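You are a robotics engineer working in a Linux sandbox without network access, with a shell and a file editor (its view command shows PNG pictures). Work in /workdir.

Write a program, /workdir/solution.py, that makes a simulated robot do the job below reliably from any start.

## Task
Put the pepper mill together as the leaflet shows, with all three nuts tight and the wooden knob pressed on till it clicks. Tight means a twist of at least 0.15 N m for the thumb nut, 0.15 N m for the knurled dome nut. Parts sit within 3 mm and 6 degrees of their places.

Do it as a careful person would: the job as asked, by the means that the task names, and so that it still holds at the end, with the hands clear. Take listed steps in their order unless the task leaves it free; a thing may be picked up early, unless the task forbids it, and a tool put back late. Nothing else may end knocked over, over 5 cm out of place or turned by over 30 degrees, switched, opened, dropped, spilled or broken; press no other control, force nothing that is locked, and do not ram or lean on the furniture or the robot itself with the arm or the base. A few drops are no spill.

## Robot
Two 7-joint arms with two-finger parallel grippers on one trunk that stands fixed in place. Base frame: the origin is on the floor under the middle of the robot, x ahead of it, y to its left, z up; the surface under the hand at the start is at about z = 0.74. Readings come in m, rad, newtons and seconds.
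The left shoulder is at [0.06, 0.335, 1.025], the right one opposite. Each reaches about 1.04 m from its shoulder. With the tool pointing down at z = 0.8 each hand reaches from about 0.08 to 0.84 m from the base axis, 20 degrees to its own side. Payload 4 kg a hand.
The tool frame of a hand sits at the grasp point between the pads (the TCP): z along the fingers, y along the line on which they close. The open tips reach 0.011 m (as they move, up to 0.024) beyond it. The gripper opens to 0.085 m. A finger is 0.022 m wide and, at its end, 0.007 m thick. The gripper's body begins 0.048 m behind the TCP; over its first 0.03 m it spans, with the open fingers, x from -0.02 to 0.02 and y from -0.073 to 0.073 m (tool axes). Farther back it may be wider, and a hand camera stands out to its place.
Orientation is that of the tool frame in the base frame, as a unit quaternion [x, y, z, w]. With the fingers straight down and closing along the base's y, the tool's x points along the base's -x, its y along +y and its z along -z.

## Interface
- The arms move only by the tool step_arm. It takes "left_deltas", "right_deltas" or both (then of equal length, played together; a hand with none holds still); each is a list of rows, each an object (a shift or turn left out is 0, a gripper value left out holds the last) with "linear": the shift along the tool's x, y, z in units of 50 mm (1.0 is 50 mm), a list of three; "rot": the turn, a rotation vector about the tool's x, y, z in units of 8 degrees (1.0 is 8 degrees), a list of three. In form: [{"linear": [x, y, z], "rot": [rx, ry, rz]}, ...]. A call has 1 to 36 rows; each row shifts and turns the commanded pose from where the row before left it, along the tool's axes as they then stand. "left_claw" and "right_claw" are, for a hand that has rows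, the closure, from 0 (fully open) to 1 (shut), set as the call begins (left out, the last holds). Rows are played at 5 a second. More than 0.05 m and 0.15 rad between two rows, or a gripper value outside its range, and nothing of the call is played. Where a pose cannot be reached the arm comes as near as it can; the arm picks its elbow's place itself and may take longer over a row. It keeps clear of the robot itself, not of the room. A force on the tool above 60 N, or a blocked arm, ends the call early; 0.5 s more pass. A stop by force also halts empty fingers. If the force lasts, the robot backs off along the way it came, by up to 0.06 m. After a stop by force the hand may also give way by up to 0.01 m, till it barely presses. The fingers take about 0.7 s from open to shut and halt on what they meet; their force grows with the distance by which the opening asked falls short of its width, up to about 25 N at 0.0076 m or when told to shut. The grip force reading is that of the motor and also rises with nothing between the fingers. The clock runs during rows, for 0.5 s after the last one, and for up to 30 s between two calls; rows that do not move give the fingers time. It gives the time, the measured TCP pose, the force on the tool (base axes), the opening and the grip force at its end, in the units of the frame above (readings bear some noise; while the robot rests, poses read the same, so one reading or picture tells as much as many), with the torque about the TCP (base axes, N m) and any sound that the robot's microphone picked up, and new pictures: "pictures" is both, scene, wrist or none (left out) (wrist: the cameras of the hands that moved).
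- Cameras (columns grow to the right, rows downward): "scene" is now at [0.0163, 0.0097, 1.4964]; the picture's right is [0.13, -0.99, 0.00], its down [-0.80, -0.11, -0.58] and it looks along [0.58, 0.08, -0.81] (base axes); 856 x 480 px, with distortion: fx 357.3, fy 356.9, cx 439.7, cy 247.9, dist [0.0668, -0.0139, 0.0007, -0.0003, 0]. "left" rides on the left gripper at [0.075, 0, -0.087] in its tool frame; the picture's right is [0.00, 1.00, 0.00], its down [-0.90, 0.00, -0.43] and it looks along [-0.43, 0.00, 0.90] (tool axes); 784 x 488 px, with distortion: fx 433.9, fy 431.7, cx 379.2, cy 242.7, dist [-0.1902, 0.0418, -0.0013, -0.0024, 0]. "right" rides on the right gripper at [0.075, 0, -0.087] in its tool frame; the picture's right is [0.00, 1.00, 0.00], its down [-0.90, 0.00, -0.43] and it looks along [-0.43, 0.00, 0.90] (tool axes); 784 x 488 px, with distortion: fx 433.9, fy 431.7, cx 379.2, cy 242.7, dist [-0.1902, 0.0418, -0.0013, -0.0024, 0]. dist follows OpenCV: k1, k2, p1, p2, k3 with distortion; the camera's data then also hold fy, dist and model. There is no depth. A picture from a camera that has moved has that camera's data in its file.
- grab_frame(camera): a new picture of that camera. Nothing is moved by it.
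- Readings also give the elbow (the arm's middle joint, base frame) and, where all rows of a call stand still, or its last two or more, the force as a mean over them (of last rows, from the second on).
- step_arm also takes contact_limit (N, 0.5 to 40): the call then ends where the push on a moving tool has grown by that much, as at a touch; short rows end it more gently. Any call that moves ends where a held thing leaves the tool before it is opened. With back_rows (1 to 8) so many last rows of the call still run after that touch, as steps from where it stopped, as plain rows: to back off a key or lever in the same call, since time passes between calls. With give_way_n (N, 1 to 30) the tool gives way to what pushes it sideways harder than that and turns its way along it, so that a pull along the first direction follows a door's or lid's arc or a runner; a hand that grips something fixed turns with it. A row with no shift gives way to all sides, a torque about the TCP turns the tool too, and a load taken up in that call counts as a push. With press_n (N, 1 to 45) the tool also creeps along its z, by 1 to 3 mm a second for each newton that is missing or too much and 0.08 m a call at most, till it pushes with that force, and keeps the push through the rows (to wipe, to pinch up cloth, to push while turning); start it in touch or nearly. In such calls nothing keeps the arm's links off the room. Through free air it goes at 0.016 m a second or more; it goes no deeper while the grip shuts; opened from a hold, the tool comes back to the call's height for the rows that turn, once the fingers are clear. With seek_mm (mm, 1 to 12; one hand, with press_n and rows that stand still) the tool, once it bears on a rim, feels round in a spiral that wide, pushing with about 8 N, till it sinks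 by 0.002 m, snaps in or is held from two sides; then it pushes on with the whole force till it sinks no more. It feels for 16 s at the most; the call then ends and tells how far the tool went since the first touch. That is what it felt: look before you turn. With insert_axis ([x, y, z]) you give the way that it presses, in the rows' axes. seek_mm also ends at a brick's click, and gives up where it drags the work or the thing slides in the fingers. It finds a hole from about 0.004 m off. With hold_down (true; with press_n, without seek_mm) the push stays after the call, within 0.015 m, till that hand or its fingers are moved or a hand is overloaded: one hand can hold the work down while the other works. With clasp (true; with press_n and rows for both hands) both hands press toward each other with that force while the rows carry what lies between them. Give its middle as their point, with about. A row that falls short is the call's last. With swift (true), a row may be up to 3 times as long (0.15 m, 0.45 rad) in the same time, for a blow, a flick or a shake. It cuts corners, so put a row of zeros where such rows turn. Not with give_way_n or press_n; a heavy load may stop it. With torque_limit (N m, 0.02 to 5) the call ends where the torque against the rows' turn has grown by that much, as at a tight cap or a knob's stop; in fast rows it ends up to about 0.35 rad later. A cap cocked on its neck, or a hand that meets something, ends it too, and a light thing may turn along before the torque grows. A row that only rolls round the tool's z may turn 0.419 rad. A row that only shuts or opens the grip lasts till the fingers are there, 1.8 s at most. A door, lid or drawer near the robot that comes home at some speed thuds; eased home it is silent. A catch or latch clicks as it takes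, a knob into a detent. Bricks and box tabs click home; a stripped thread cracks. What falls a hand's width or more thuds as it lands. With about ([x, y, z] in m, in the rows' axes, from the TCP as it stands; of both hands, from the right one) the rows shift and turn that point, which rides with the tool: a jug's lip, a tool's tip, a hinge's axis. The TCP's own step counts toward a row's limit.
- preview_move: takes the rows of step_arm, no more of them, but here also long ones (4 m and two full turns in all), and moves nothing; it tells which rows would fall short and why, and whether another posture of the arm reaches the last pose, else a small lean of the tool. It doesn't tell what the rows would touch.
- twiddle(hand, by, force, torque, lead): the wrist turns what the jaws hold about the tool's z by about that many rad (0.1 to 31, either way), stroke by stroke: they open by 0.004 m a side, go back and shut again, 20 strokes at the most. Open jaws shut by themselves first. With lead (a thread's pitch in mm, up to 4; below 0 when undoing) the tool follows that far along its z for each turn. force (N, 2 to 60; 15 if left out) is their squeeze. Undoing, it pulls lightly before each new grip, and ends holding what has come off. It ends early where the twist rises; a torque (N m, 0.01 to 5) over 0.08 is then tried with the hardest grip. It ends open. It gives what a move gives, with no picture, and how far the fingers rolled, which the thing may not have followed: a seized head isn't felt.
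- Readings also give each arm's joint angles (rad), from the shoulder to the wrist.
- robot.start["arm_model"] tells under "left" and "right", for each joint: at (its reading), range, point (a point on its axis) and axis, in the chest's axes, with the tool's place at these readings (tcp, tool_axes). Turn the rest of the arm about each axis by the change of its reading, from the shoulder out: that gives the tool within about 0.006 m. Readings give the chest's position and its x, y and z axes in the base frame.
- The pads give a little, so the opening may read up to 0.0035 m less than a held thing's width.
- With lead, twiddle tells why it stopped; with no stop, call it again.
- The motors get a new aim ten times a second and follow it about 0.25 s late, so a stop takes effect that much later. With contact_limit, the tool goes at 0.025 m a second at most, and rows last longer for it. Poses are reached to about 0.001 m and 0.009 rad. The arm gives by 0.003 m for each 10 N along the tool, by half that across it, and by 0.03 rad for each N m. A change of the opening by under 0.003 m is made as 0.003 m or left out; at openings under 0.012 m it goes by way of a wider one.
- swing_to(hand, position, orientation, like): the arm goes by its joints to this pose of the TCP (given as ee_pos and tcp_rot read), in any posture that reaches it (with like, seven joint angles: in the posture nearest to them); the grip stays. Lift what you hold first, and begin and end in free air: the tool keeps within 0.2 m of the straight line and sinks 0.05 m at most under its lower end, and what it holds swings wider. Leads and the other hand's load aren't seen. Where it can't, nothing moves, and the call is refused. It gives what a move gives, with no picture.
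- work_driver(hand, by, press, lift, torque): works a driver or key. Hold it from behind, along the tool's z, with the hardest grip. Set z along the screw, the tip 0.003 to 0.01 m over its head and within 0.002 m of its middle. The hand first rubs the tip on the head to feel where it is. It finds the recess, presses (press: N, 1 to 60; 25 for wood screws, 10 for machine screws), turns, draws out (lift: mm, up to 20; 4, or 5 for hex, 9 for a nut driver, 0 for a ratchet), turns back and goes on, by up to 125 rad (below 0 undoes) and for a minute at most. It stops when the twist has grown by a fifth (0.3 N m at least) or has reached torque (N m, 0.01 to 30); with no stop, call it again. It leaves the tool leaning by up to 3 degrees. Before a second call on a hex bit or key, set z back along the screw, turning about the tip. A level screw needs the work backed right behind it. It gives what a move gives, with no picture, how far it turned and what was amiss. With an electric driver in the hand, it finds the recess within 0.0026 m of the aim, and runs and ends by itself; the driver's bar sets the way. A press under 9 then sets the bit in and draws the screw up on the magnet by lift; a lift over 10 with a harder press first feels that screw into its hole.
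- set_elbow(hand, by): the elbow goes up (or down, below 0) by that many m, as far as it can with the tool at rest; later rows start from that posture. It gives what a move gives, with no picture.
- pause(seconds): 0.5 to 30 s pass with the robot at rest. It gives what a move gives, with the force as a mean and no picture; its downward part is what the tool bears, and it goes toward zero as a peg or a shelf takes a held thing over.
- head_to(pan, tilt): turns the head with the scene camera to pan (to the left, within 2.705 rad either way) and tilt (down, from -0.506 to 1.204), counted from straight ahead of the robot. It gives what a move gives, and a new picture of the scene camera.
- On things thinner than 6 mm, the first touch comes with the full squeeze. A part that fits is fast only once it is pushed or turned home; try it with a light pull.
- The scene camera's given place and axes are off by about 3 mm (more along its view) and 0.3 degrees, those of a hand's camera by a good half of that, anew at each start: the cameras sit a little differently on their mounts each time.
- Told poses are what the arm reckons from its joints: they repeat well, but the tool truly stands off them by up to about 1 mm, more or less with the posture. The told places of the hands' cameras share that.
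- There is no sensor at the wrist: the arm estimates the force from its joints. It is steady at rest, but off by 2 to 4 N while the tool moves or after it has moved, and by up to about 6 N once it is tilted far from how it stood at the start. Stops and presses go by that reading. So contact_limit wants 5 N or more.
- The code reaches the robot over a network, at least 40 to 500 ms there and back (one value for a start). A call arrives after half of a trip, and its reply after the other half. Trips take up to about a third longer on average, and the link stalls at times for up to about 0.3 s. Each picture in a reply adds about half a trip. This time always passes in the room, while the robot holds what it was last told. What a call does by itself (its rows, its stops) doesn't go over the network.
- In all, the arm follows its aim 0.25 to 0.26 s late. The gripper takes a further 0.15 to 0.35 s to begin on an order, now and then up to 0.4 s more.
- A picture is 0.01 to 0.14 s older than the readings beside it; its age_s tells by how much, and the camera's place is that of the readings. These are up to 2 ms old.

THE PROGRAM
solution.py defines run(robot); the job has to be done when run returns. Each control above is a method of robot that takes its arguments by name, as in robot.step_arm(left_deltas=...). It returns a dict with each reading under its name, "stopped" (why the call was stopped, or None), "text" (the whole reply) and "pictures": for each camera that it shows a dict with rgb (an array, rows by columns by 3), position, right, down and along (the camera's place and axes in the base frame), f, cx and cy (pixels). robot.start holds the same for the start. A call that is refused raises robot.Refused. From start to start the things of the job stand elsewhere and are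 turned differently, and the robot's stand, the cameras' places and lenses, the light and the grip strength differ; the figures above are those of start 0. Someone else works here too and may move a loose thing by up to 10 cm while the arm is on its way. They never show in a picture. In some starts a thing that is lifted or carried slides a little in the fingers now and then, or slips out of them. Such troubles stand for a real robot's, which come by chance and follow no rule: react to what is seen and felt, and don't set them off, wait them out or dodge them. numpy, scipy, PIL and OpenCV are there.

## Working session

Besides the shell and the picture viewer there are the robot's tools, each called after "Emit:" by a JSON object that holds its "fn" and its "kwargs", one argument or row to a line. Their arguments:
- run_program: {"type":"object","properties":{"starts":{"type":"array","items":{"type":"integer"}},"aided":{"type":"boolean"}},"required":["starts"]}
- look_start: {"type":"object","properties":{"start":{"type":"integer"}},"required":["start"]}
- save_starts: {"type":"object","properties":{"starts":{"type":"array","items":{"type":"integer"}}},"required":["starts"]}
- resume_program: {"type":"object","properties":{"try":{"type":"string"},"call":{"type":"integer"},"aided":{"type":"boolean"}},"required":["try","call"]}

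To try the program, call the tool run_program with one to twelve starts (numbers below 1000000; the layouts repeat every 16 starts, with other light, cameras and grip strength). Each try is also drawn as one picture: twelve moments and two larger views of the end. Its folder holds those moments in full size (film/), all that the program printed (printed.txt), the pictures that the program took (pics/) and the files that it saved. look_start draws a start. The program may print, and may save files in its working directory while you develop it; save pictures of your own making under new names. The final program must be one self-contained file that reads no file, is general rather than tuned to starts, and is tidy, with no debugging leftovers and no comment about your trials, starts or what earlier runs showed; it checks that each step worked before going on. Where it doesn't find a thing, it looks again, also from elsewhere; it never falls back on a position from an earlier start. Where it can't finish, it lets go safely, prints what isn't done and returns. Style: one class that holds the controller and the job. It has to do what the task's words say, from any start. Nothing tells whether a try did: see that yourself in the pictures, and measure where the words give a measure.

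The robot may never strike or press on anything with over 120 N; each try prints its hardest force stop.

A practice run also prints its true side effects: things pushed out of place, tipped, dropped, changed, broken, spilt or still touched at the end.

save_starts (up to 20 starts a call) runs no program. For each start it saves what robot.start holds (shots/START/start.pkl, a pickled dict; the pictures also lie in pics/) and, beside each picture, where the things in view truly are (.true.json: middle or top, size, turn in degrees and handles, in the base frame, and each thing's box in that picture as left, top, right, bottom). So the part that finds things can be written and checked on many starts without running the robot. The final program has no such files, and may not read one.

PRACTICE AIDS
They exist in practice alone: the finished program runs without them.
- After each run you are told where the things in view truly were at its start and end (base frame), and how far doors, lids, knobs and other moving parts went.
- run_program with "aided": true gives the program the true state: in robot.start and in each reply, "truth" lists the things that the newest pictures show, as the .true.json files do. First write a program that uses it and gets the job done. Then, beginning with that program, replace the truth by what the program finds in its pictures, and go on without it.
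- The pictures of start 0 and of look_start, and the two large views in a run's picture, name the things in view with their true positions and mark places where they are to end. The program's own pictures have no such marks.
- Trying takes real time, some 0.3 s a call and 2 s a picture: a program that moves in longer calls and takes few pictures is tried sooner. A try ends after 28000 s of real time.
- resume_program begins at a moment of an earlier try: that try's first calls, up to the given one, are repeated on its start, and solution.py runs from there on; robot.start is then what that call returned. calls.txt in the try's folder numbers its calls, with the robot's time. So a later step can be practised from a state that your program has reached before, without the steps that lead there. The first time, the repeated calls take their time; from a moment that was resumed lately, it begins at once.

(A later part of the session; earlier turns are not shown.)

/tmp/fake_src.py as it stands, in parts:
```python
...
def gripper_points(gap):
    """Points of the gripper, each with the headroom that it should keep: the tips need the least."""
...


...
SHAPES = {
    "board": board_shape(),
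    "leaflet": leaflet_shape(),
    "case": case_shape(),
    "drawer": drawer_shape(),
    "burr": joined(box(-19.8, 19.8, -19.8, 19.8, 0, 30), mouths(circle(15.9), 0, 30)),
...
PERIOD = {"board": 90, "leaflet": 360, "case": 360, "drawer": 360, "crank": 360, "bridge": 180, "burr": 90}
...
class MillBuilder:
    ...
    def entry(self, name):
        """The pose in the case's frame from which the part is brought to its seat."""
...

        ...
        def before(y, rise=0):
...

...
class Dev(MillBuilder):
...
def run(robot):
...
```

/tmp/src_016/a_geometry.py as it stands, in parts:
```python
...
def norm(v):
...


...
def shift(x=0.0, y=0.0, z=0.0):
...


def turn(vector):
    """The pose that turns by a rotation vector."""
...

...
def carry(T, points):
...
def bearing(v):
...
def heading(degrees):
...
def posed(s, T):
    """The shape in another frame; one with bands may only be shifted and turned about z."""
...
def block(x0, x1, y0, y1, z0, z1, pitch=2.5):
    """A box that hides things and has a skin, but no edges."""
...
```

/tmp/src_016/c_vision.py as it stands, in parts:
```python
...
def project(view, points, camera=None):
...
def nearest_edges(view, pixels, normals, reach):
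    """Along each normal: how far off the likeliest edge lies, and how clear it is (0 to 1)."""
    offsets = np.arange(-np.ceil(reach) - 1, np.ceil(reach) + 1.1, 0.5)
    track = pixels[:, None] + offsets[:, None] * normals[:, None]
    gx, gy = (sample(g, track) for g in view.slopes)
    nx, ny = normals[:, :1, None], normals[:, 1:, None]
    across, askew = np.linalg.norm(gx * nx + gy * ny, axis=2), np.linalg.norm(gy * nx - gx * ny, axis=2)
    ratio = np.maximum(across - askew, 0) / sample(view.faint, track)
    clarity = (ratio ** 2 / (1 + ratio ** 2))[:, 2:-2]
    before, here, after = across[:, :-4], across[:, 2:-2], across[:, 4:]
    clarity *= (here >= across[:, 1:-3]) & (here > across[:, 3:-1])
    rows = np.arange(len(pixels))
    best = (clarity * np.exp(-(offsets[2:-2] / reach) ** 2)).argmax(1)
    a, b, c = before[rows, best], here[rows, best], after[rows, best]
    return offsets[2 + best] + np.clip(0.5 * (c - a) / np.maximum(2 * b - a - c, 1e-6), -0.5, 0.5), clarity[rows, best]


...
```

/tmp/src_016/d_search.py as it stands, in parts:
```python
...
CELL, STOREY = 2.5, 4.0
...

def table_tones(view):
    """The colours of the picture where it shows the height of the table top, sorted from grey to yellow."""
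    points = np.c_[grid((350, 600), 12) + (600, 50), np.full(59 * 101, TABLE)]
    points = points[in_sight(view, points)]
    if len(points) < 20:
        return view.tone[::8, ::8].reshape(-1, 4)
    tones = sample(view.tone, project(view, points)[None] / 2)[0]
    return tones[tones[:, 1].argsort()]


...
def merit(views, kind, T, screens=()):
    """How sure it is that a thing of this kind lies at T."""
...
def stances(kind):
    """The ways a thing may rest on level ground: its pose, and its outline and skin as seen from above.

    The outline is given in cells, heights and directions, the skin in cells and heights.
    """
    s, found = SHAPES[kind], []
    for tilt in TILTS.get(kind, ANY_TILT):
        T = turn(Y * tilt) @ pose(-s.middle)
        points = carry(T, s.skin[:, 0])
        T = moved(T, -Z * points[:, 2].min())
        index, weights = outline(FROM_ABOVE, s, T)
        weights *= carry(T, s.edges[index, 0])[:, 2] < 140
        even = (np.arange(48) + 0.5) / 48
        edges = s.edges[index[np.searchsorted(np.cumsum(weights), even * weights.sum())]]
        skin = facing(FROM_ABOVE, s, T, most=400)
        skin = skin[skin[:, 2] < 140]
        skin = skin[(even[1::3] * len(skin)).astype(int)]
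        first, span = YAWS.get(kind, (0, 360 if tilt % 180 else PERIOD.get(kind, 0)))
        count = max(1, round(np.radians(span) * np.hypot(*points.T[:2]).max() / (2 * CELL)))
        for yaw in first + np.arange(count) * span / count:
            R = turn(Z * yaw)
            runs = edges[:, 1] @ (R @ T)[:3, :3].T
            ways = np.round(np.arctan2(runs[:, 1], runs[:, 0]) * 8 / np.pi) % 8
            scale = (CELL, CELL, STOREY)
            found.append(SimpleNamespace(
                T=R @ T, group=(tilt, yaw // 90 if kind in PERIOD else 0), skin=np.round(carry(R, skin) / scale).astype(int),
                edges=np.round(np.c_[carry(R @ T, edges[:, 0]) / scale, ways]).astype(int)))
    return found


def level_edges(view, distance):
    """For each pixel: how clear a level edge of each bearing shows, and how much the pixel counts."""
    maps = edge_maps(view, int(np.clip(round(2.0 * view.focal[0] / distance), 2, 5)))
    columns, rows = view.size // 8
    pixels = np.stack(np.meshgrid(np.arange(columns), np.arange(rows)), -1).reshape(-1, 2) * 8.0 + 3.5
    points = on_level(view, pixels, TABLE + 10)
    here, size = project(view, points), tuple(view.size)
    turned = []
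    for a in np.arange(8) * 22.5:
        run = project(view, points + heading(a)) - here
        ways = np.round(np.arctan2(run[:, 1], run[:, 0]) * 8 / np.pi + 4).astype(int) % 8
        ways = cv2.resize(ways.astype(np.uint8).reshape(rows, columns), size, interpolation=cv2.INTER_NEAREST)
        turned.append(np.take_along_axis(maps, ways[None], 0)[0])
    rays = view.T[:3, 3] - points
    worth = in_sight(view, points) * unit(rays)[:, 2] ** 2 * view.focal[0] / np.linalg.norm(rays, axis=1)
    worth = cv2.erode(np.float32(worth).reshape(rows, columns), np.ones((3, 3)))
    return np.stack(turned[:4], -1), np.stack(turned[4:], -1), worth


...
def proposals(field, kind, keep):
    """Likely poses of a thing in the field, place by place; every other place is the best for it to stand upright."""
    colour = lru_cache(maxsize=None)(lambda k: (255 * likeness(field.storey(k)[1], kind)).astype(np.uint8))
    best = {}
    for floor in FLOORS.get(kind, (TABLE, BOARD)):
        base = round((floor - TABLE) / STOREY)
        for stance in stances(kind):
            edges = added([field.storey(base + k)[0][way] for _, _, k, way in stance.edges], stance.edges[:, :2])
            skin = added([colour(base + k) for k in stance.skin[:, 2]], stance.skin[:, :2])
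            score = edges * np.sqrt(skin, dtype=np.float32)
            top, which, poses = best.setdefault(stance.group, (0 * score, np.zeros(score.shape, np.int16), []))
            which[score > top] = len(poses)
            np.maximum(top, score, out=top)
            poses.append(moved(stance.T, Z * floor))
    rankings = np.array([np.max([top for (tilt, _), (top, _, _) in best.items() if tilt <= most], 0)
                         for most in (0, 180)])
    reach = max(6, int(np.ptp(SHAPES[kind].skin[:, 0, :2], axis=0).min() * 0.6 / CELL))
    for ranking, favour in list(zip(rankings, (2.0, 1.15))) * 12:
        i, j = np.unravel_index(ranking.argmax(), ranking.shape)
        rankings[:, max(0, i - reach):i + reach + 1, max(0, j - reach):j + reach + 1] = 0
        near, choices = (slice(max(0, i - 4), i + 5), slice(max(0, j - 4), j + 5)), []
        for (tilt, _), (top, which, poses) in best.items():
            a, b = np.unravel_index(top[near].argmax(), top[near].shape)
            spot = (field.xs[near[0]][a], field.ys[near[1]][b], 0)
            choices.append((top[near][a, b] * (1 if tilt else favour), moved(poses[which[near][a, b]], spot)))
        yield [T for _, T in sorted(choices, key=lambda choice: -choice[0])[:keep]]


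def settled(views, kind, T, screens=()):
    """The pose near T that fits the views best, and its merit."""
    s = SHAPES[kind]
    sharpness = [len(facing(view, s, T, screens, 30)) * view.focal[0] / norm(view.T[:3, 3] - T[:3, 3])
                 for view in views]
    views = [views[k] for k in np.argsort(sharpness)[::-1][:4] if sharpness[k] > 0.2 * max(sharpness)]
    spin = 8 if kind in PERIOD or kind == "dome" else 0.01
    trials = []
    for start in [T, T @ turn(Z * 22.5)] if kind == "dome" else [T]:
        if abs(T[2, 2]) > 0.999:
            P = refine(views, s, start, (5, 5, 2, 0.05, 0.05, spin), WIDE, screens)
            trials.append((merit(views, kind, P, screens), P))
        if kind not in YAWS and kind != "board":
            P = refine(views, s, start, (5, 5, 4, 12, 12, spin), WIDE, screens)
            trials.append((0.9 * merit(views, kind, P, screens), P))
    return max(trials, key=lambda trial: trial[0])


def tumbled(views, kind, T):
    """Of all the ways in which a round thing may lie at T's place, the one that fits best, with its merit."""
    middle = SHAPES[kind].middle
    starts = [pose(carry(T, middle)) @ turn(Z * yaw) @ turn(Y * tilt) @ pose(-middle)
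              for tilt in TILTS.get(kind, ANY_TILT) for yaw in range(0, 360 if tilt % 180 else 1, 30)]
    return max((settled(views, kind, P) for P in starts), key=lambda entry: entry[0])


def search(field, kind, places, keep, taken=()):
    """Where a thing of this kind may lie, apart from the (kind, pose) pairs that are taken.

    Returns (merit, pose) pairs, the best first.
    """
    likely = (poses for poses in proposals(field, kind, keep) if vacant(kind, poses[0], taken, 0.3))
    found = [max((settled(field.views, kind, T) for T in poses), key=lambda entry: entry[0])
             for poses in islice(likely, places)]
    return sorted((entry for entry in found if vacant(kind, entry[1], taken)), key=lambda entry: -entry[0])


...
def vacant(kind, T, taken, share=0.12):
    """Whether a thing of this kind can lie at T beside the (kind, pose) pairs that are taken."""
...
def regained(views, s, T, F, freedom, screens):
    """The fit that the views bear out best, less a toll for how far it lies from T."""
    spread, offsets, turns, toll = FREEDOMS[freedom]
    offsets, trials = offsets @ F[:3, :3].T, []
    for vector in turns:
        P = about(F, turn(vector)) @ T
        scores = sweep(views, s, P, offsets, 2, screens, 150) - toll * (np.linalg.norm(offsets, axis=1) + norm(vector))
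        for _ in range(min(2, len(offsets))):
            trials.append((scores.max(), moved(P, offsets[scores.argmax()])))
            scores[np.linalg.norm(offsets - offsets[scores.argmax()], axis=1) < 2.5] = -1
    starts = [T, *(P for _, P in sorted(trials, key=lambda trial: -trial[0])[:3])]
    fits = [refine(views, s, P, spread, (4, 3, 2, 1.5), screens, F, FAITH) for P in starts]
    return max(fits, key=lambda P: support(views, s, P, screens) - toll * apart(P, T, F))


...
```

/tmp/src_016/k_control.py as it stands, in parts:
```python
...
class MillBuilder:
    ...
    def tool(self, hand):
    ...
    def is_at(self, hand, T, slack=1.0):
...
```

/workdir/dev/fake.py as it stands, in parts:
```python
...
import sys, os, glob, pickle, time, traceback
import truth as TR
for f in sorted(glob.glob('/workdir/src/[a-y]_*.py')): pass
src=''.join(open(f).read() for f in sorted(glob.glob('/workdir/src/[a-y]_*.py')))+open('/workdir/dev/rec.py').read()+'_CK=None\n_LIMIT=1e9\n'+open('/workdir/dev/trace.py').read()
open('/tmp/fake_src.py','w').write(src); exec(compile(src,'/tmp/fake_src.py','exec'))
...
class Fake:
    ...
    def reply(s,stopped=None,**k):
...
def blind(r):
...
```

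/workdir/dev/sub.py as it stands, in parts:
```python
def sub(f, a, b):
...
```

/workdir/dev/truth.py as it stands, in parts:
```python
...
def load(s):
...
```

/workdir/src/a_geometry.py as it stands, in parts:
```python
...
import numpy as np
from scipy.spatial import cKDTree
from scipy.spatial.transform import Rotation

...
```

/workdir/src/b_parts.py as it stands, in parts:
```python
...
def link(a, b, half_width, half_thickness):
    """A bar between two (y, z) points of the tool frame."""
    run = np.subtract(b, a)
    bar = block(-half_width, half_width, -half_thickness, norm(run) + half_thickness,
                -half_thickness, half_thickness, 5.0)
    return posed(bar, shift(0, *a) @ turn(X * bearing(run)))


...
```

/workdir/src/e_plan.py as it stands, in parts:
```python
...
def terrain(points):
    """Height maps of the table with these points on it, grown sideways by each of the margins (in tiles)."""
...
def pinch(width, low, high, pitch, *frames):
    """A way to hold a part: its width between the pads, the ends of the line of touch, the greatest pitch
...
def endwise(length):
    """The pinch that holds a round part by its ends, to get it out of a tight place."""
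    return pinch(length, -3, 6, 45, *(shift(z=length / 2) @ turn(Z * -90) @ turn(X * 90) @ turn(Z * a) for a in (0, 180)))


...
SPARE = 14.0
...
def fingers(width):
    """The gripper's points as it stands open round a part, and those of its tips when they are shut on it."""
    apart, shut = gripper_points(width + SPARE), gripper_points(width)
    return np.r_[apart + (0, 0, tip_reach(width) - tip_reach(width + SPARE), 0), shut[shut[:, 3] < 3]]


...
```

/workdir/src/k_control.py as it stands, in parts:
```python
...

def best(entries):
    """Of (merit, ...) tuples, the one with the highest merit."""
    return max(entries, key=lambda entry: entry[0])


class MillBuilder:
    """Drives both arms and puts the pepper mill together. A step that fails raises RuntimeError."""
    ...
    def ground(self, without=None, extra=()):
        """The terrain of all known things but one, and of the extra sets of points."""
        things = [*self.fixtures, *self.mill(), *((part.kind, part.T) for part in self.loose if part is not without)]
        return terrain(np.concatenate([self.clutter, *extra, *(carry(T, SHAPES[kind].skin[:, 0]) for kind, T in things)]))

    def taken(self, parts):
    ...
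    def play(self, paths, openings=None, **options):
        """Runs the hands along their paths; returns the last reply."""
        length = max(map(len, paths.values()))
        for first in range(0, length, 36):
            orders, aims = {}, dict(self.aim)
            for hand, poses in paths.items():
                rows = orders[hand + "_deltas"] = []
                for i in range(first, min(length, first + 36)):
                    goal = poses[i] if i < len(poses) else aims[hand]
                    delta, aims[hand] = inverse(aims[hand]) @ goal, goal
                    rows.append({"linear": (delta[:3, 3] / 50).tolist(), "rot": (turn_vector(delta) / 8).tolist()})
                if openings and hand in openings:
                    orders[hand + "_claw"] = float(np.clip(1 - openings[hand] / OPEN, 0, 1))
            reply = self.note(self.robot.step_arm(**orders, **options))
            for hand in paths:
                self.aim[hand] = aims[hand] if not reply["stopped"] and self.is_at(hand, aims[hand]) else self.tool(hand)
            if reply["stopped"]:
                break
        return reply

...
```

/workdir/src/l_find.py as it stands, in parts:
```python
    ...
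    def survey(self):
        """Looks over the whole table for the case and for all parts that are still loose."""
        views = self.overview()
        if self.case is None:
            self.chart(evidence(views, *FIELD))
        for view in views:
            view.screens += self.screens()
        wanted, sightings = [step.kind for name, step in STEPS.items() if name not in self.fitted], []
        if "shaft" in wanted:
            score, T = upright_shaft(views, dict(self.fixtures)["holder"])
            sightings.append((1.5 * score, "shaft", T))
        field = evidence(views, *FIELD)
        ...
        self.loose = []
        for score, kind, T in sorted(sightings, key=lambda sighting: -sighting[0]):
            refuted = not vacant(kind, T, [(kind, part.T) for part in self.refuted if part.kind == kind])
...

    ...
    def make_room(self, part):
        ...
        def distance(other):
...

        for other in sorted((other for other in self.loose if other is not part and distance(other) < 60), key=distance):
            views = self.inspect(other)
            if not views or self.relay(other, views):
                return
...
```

```bash
cd /workdir && cat > /tmp/e.py <<'E'
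from sub import sub
sub('a_geometry.py','from scipy.spatial import cKDTree\n','')
sub('d_search.py','''            scale = (CELL, CELL, STOREY)
            found.append(SimpleNamespace(
                T=R @ T, group=(tilt, yaw // 90 if kind in PERIOD else 0), skin=np.round(carry(R, skin) / scale).astype(int),
                edges=np.round(np.c_[carry(R @ T, edges[:, 0]) / scale, ways]).astype(int)))
''','''            scale = (CELL, CELL, STOREY)
            found.append(SimpleNamespace(T=R @ T, group=(tilt, yaw // 90 if kind in PERIOD else 0),
                                         skin=np.round(carry(R, skin) / scale).astype(int),
                                         edges=np.round(np.c_[carry(R @ T, edges[:, 0]) / scale, ways]).astype(int)))
''')
sub('e_plan.py','''    return pinch(length, -3, 6, 45, *(shift(z=length / 2) @ turn(Z * -90) @ turn(X * 90) @ turn(Z * a) for a in (0, 180)))
''','''    F = shift(z=length / 2) @ turn(Z * -90) @ turn(X * 90)
    return pinch(length, -3, 6, 45, F, F @ turn(Z * 180))
''')
sub('e_plan.py','''    run = np.subtract(b, a)
    bar = block(-half_width, half_width, -half_thickness, norm(run) + half_thickness,
                -half_thickness, half_thickness, 5.0)
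    return posed(bar, shift(0, *a) @ turn(X * bearing(run)))''','''    span = np.subtract(b, a)
    bar = block(-half_width, half_width, -half_thickness, norm(span) + half_thickness,
                -half_thickness, half_thickness, 5.0)
    return posed(bar, shift(0, *a) @ turn(X * bearing(span)))''')
sub('e_plan.py','''    apart, shut = gripper_points(width + SPARE), gripper_points(width)
    return np.r_[apart + (''','''    wide, shut = gripper_points(width + SPARE), gripper_points(width)
    return np.r_[wide + (''')
sub('d_search.py','''        run = project(view, points + heading(a)) - here
        ways = np.round(np.arctan2(run[:, 1], run[:, 0])''','''        along = project(view, points + heading(a)) - here
        ways = np.round(np.arctan2(along[:, 1], along[:, 0])''')
sub('c_vision.py','''    best = (clarity * np.exp(-(offsets[2:-2] / reach) ** 2)).argmax(1)
    a, b, c = before[rows, best], here[rows, best], after[rows, best]
    return offsets[2 + best] + np.clip(0.5 * (c - a) / np.maximum(2 * b - a - c, 1e-6), -0.5, 0.5), clarity[rows, best]''',
'''    peak = (clarity * np.exp(-(offsets[2:-2] / reach) ** 2)).argmax(1)
    a, b, c = before[rows, peak], here[rows, peak], after[rows, peak]
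    return offsets[2 + peak] + np.clip(0.5 * (c - a) / np.maximum(2 * b - a - c, 1e-6), -0.5, 0.5), clarity[rows, peak]''')
s=open('/workdir/src/d_search.py').read()
s=s.replace('    best = {}\n','    groups = {}\n').replace('best.setdefault','groups.setdefault').replace('in best.items()','in groups.items()')
s=s.replace('''    return max(trials, key=lambda trial: trial[0])''','''    return best(trials)''')
s=s.replace('''    return max((settled(views, kind, P) for P in starts), key=lambda entry: entry[0])''','''    return best(settled(views, kind, P) for P in starts)''')
s=s.replace('''    found = [max((settled(field.views, kind, T) for T in poses), key=lambda entry: entry[0])
             for poses in islice(likely, places)]
    return sorted((entry for entry in found if vacant(kind, entry[1], taken)), key=lambda entry: -entry[0])''','''    found = [best(settled(field.views, kind, T) for T in poses) for poses in islice(likely, places)]
    return ranked(entry for entry in found if vacant(kind, entry[1], taken))''')
s=s.replace('''sorted(choices, key=lambda choice: -choice[0])''','''ranked(choices)''').replace('''sorted(trials, key=lambda trial: -trial[0])''','''ranked(trials)''')
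s=s.replace('''def table_tones(view):''','''def ranked(entries):
    """(merit, ...) tuples, the highest merit first."""
    return sorted(entries, key=lambda entry: -entry[0])


def best(entries):
    return ranked(entries)[0]


def table_tones(view):''')
open('/workdir/src/d_search.py','w').write(s)
sub('k_control.py','''def best(entries):
    """Of (merit, ...) tuples, the one with the highest merit."""
    return max(entries, key=lambda entry: entry[0])


''','')
sub('k_control.py','''        return terrain(np.concatenate([self.clutter, *extra, *(carry(T, SHAPES[kind].skin[:, 0]) for kind, T in things)]))
''','''        skins = [carry(T, SHAPES[kind].skin[:, 0]) for kind, T in things]
        return terrain(np.concatenate([self.clutter, *extra, *skins]))
''')
sub('k_control.py','''                self.aim[hand] = aims[hand] if not reply["stopped"] and self.is_at(hand, aims[hand]) else self.tool(hand)
''','''                arrived = not reply["stopped"] and self.is_at(hand, aims[hand])
                self.aim[hand] = aims[hand] if arrived else self.tool(hand)
''')
sub('l_find.py','''        for other in sorted((other for other in self.loose if other is not part and distance(other) < 60), key=distance):
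''','''        near = [other for other in self.loose if other is not part and distance(other) < 60]
        for other in sorted(near, key=distance):
''')
s=open('/workdir/src/l_find.py').read()
s=s.replace('sorted(sightings, key=lambda sighting: -sighting[0])','ranked(sightings)')
open('/workdir/src/l_find.py','w').write(s)
s=open('/workdir/dev/fake.py').read().replace('import truth as TR\n','import truth as TR\nfrom scipy.spatial import cKDTree\n'); open('/workdir/dev/fake.py','w').write(s)
E
dev/py /tmp/e.py; dev/build.sh final; python3 dev/lint.py; cat > /tmp/t2.py <<'E'
import sys; sys.argv=['x']
exec(open('/workdir/dev/fake.py').read().split("if __name__")[0])
os.makedirs('/tmp/fake9',exist_ok=True); os.chdir('/tmp/fake9'); r=Fake(9,{}); blind(r)
old=Dev.survey
def survey(s):
    old(s)
    if s.surveys==1:
        ck=pickle.load(open('/workdir/runs/016_start41/ck_442.pkl','rb')); [p for p in s.loose if p.kind=='dome'][0].T=[p for p in ck['loose'] if p.kind=='dome'][0].T
Dev.survey=survey; m=Dev.match
Dev.match=lambda s,v,p:(lambda T:T if norm((T-p.T)[:3,3])<130 else None)(m(s,v,p))
run(r)
E
export OMP_NUM_THREADS=1 OPENBLAS_NUM_THREADS=1; (dev/py /tmp/t2.py > /tmp/f1.txt 2>&1 & timeout 560 dev/py fake.py full 3 > /tmp/f2.txt 2>&1; wait); grep -E "===|!!|TROUBLE|Error|Not done|wall|plan (crank|dome)" /tmp/f1.txt | cut -c1-150; grep -E "===|!!|TROUBLE|Error|Not done|wall|gauge drawer" /tmp/f2.txt | cut -c1-150; tail -2 /tmp/f2.txt | cut -c1-200
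```

```text
2205 solution.py
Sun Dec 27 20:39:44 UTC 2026
shadows in link {'run'}
shadows in nearest_edges {'best'}
shadows in level_edges {'run'}
shadows in proposals {'best'}
shadows in fingers {'apart'}
long 1334
long 1384
long 1734
NameError: name 'cKDTree' is not defined
=== layout 3
NameError: name 'cKDTree' is not defined
       ^^^^^^^
NameError: name 'cKDTree' is not definedTraceback (most recent call last):
  File "/tmp/e.py", line 16, in <module>
    sub('e_plan.py','''    run = np.subtract(b, a)
    ~~~^^^^^^^^^^^^^^^^^^^^^^^^^^^^^^^^^^^^^^^^^^^
        bar = block(-half_width, half_width, -half_thickness, norm(run) + half_thickness,
        ^^^^^^^^^^^^^^^^^^^^^^^^^^^^^^^^^^^^^^^^^^^^^^^^^^^^^^^^^^^^^^^^^^^^^^^^^^^^^^^^^
    ...<3 lines>...
                    -half_thickness, half_thickness, 5.0)
                    ^^^^^^^^^^^^^^^^^^^^^^^^^^^^^^^^^^^^^
        return posed(bar, shift(0, *a) @ turn(X * bearing(span)))''')
        ^^^^^^^^^^^^^^^^^^^^^^^^^^^^^^^^^^^^^^^^^^^^^^^^^^^^^^^^^^^^^
  File "/workdir/dev/sub.py", line 3, in sub
    s = open(f).read(); assert s.count(a) == 1, (f, a, s.count(a)); open(f, 'w').write(s.replace(a, b))
                               ^^^^^^^^^^^^^^^
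AssertionError: ('/workdir/src/e_plan.py', '    run = np.subtract(b, a)\n    bar = block(-half_width, half_width, -half_thickness, norm(run) + half_thickness,\n                -half_thickness, half_thickness, 5.0)\n    return posed(bar, shift(0, *a) @ turn(X * bearing(run)))', 0)
```

```bash
cd /workdir && grep -l "def link" src/*; python3 - <<'E'
s=open('/tmp/e.py').read(); i=s.index("sub('e_plan.py','''    run = np.subtract")
import subprocess
f=subprocess.check_output("grep -l 'def link' /workdir/src/*",shell=True).decode().strip().split('/')[-1]
open('/tmp/e.py','w').write("from sub import sub\n"+s[i:].replace("sub('e_plan.py'","sub('%s'"%f,1))
E
dev/py /tmp/e.py; dev/build.sh final; python3 dev/lint.py; export OMP_NUM_THREADS=1 OPENBLAS_NUM_THREADS=1; (dev/py /tmp/t2.py > /tmp/f1.txt 2>&1 & timeout 560 dev/py fake.py full 3 > /tmp/f2.txt 2>&1; wait); grep -E "===|!!|TROUBLE|Error|Not done|wall|plan (crank|dome)" /tmp/f1.txt | cut -c1-150; grep -E "===|!!|TROUBLE|Error|Not done|wall|gauge drawer" /tmp/f2.txt | cut -c1-150; tail -2 /tmp/f2.txt | cut -c1-200
```

```text
src/b_parts.py
2211 solution.py
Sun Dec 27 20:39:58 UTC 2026
   !! 1 right reach roll play<travel<park<study<inspect<find {'right': [498.0, -336.0, 1010.0]} [('r', 0, [498.0, -336.0, 1010.0], 526, 71, 359)] 2 [(
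   !! 142 UNGUARDED play<set_fingers<take<fetch<assemble<persist {'right': [711.0, -75.0, 768.0]} [] 0 [] -> {'right': ([711.0, -75.0, 768.0], 209)}
   # plan crank None 20.00
   # plan crank None 20.00
   # plan crank None 20.00
   # plan crank right 1.94 [ 679.8 -265.5  781.9] lean 0 yaw 87 grip [ 4.   0.  25.9] goal [572.9  18.2 905.7] lean 0 yaw 88
   # plan dome right 1.82 [ 554.4 -431.6  773.3] lean 9 yaw -97 grip [-6.4  0.  27.7] goal [572.8  15.8 916.1] lean 15 yaw 88
wall 45 cpu 45 calls 337 done 13
=== layout 3
   # gauge drawer case 0.71 d[-0.  -0.1  0.3] -0.1 | HELD 0.66 [   0.3 -176.1   40. ] lean[-0.1  0.2] y0.1 d[-0.1 -0.2  0.1]
   # gauge drawer case 0.64 d[0.  0.2 0.2] -0.0 | HELD 0.69 [   0.  -176.    12.1] lean[0.2 0. ] y-0.0 d[ 0.  -0.2  0.4]
   # gauge drawer case 0.61 d[-0.  -0.1  0. ] 0.0 | HELD 0.66 [   0.1 -160.    10.5] lean[-0.1 -0.3] y0.1 d[-0.  -0.1 -0.7]
   # gauge drawer case 0.61 d[-0.   0.   0.2] 0.0 | HELD 0.65 [  -0.1 -144.1   10.2] lean[-0.1 -0. ] y-0.0 d[-0.  -0.2  0. ]
   # gauge drawer case 0.64 d[-0.   0.   0.4] 0.0 | HELD 0.65 [  -0.1 -125.9    9.9] lean[0. 0.] y-0.0 d[-0.  -0.1  0.3]
   # gauge drawer case 0.66 d[-0.1  0.2  0. ] 0.0 | HELD 0.65 [  -0.  -108.2   10.4] lean[0.2 0. ] y-0.0 d[-0.  -0.1  0. ]
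   # gauge drawer case 0.67 d[-0.  -0.1  0.2] -0.0 | drawer 0.69 [  -0.  -108.1   10.4] lean[0.3 0.1] y0.0
   # gauge drawer case 0.72 d[0.3 0.  0.3] -0.0 | drawer 0.67 [   0.  -108.1   10.6] lean[0.  0.2] y-0.0
   # gauge drawer case 0.66 d[ 0.1 -0.4  0.3] 0.0 | drawer 0.42 [ -0.9 -56.9  11.8] lean[-1.1  0. ] y0.4
   !! 350 UNGUARDED play<set_fingers<take<fetch<assemble<persist {'right': [637.0, -132.0, 774.0]} [] 0 [] -> {'right': ([637.0, -132.0, 774.0], 245)}
   !! 389 UNGUARDED play<travel<bring<fit<assemble<persist {'right': [575.0, -300.0, 813.0]} [] 0 [] -> {'right': ([537.0, -27.0, 923.0], 299)}
   # TROUBLE collar force
389 TROUBLE collar force
wall 450 cpu 452 calls 526 done 13
sim time 1435
case [-0.  0.  0.] | drawer [ -0.  -56.8  10.6] | burr [ 0.2  0.1 58. ] | shaft [-1.2  0.1 50. ] | cone [ 0.4  0.3 64. ] | hopper [ 0.1  0.1 75. ] | bridge [ -0.1   0.1 115. ] | bush [ -0.4   0.1 115.
```

```bash
cd /workdir && ls && LIMIT=9000 dev/build.sh && wc -l solution.py && ls runs | tail -5
```

```text
dev
pics
runs
shots
solution.py
src
start0
2287 solution.py
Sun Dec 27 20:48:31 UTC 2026
2287 solution.py
016_start41
016_start42
016_start44
016_start46
016_start47
```

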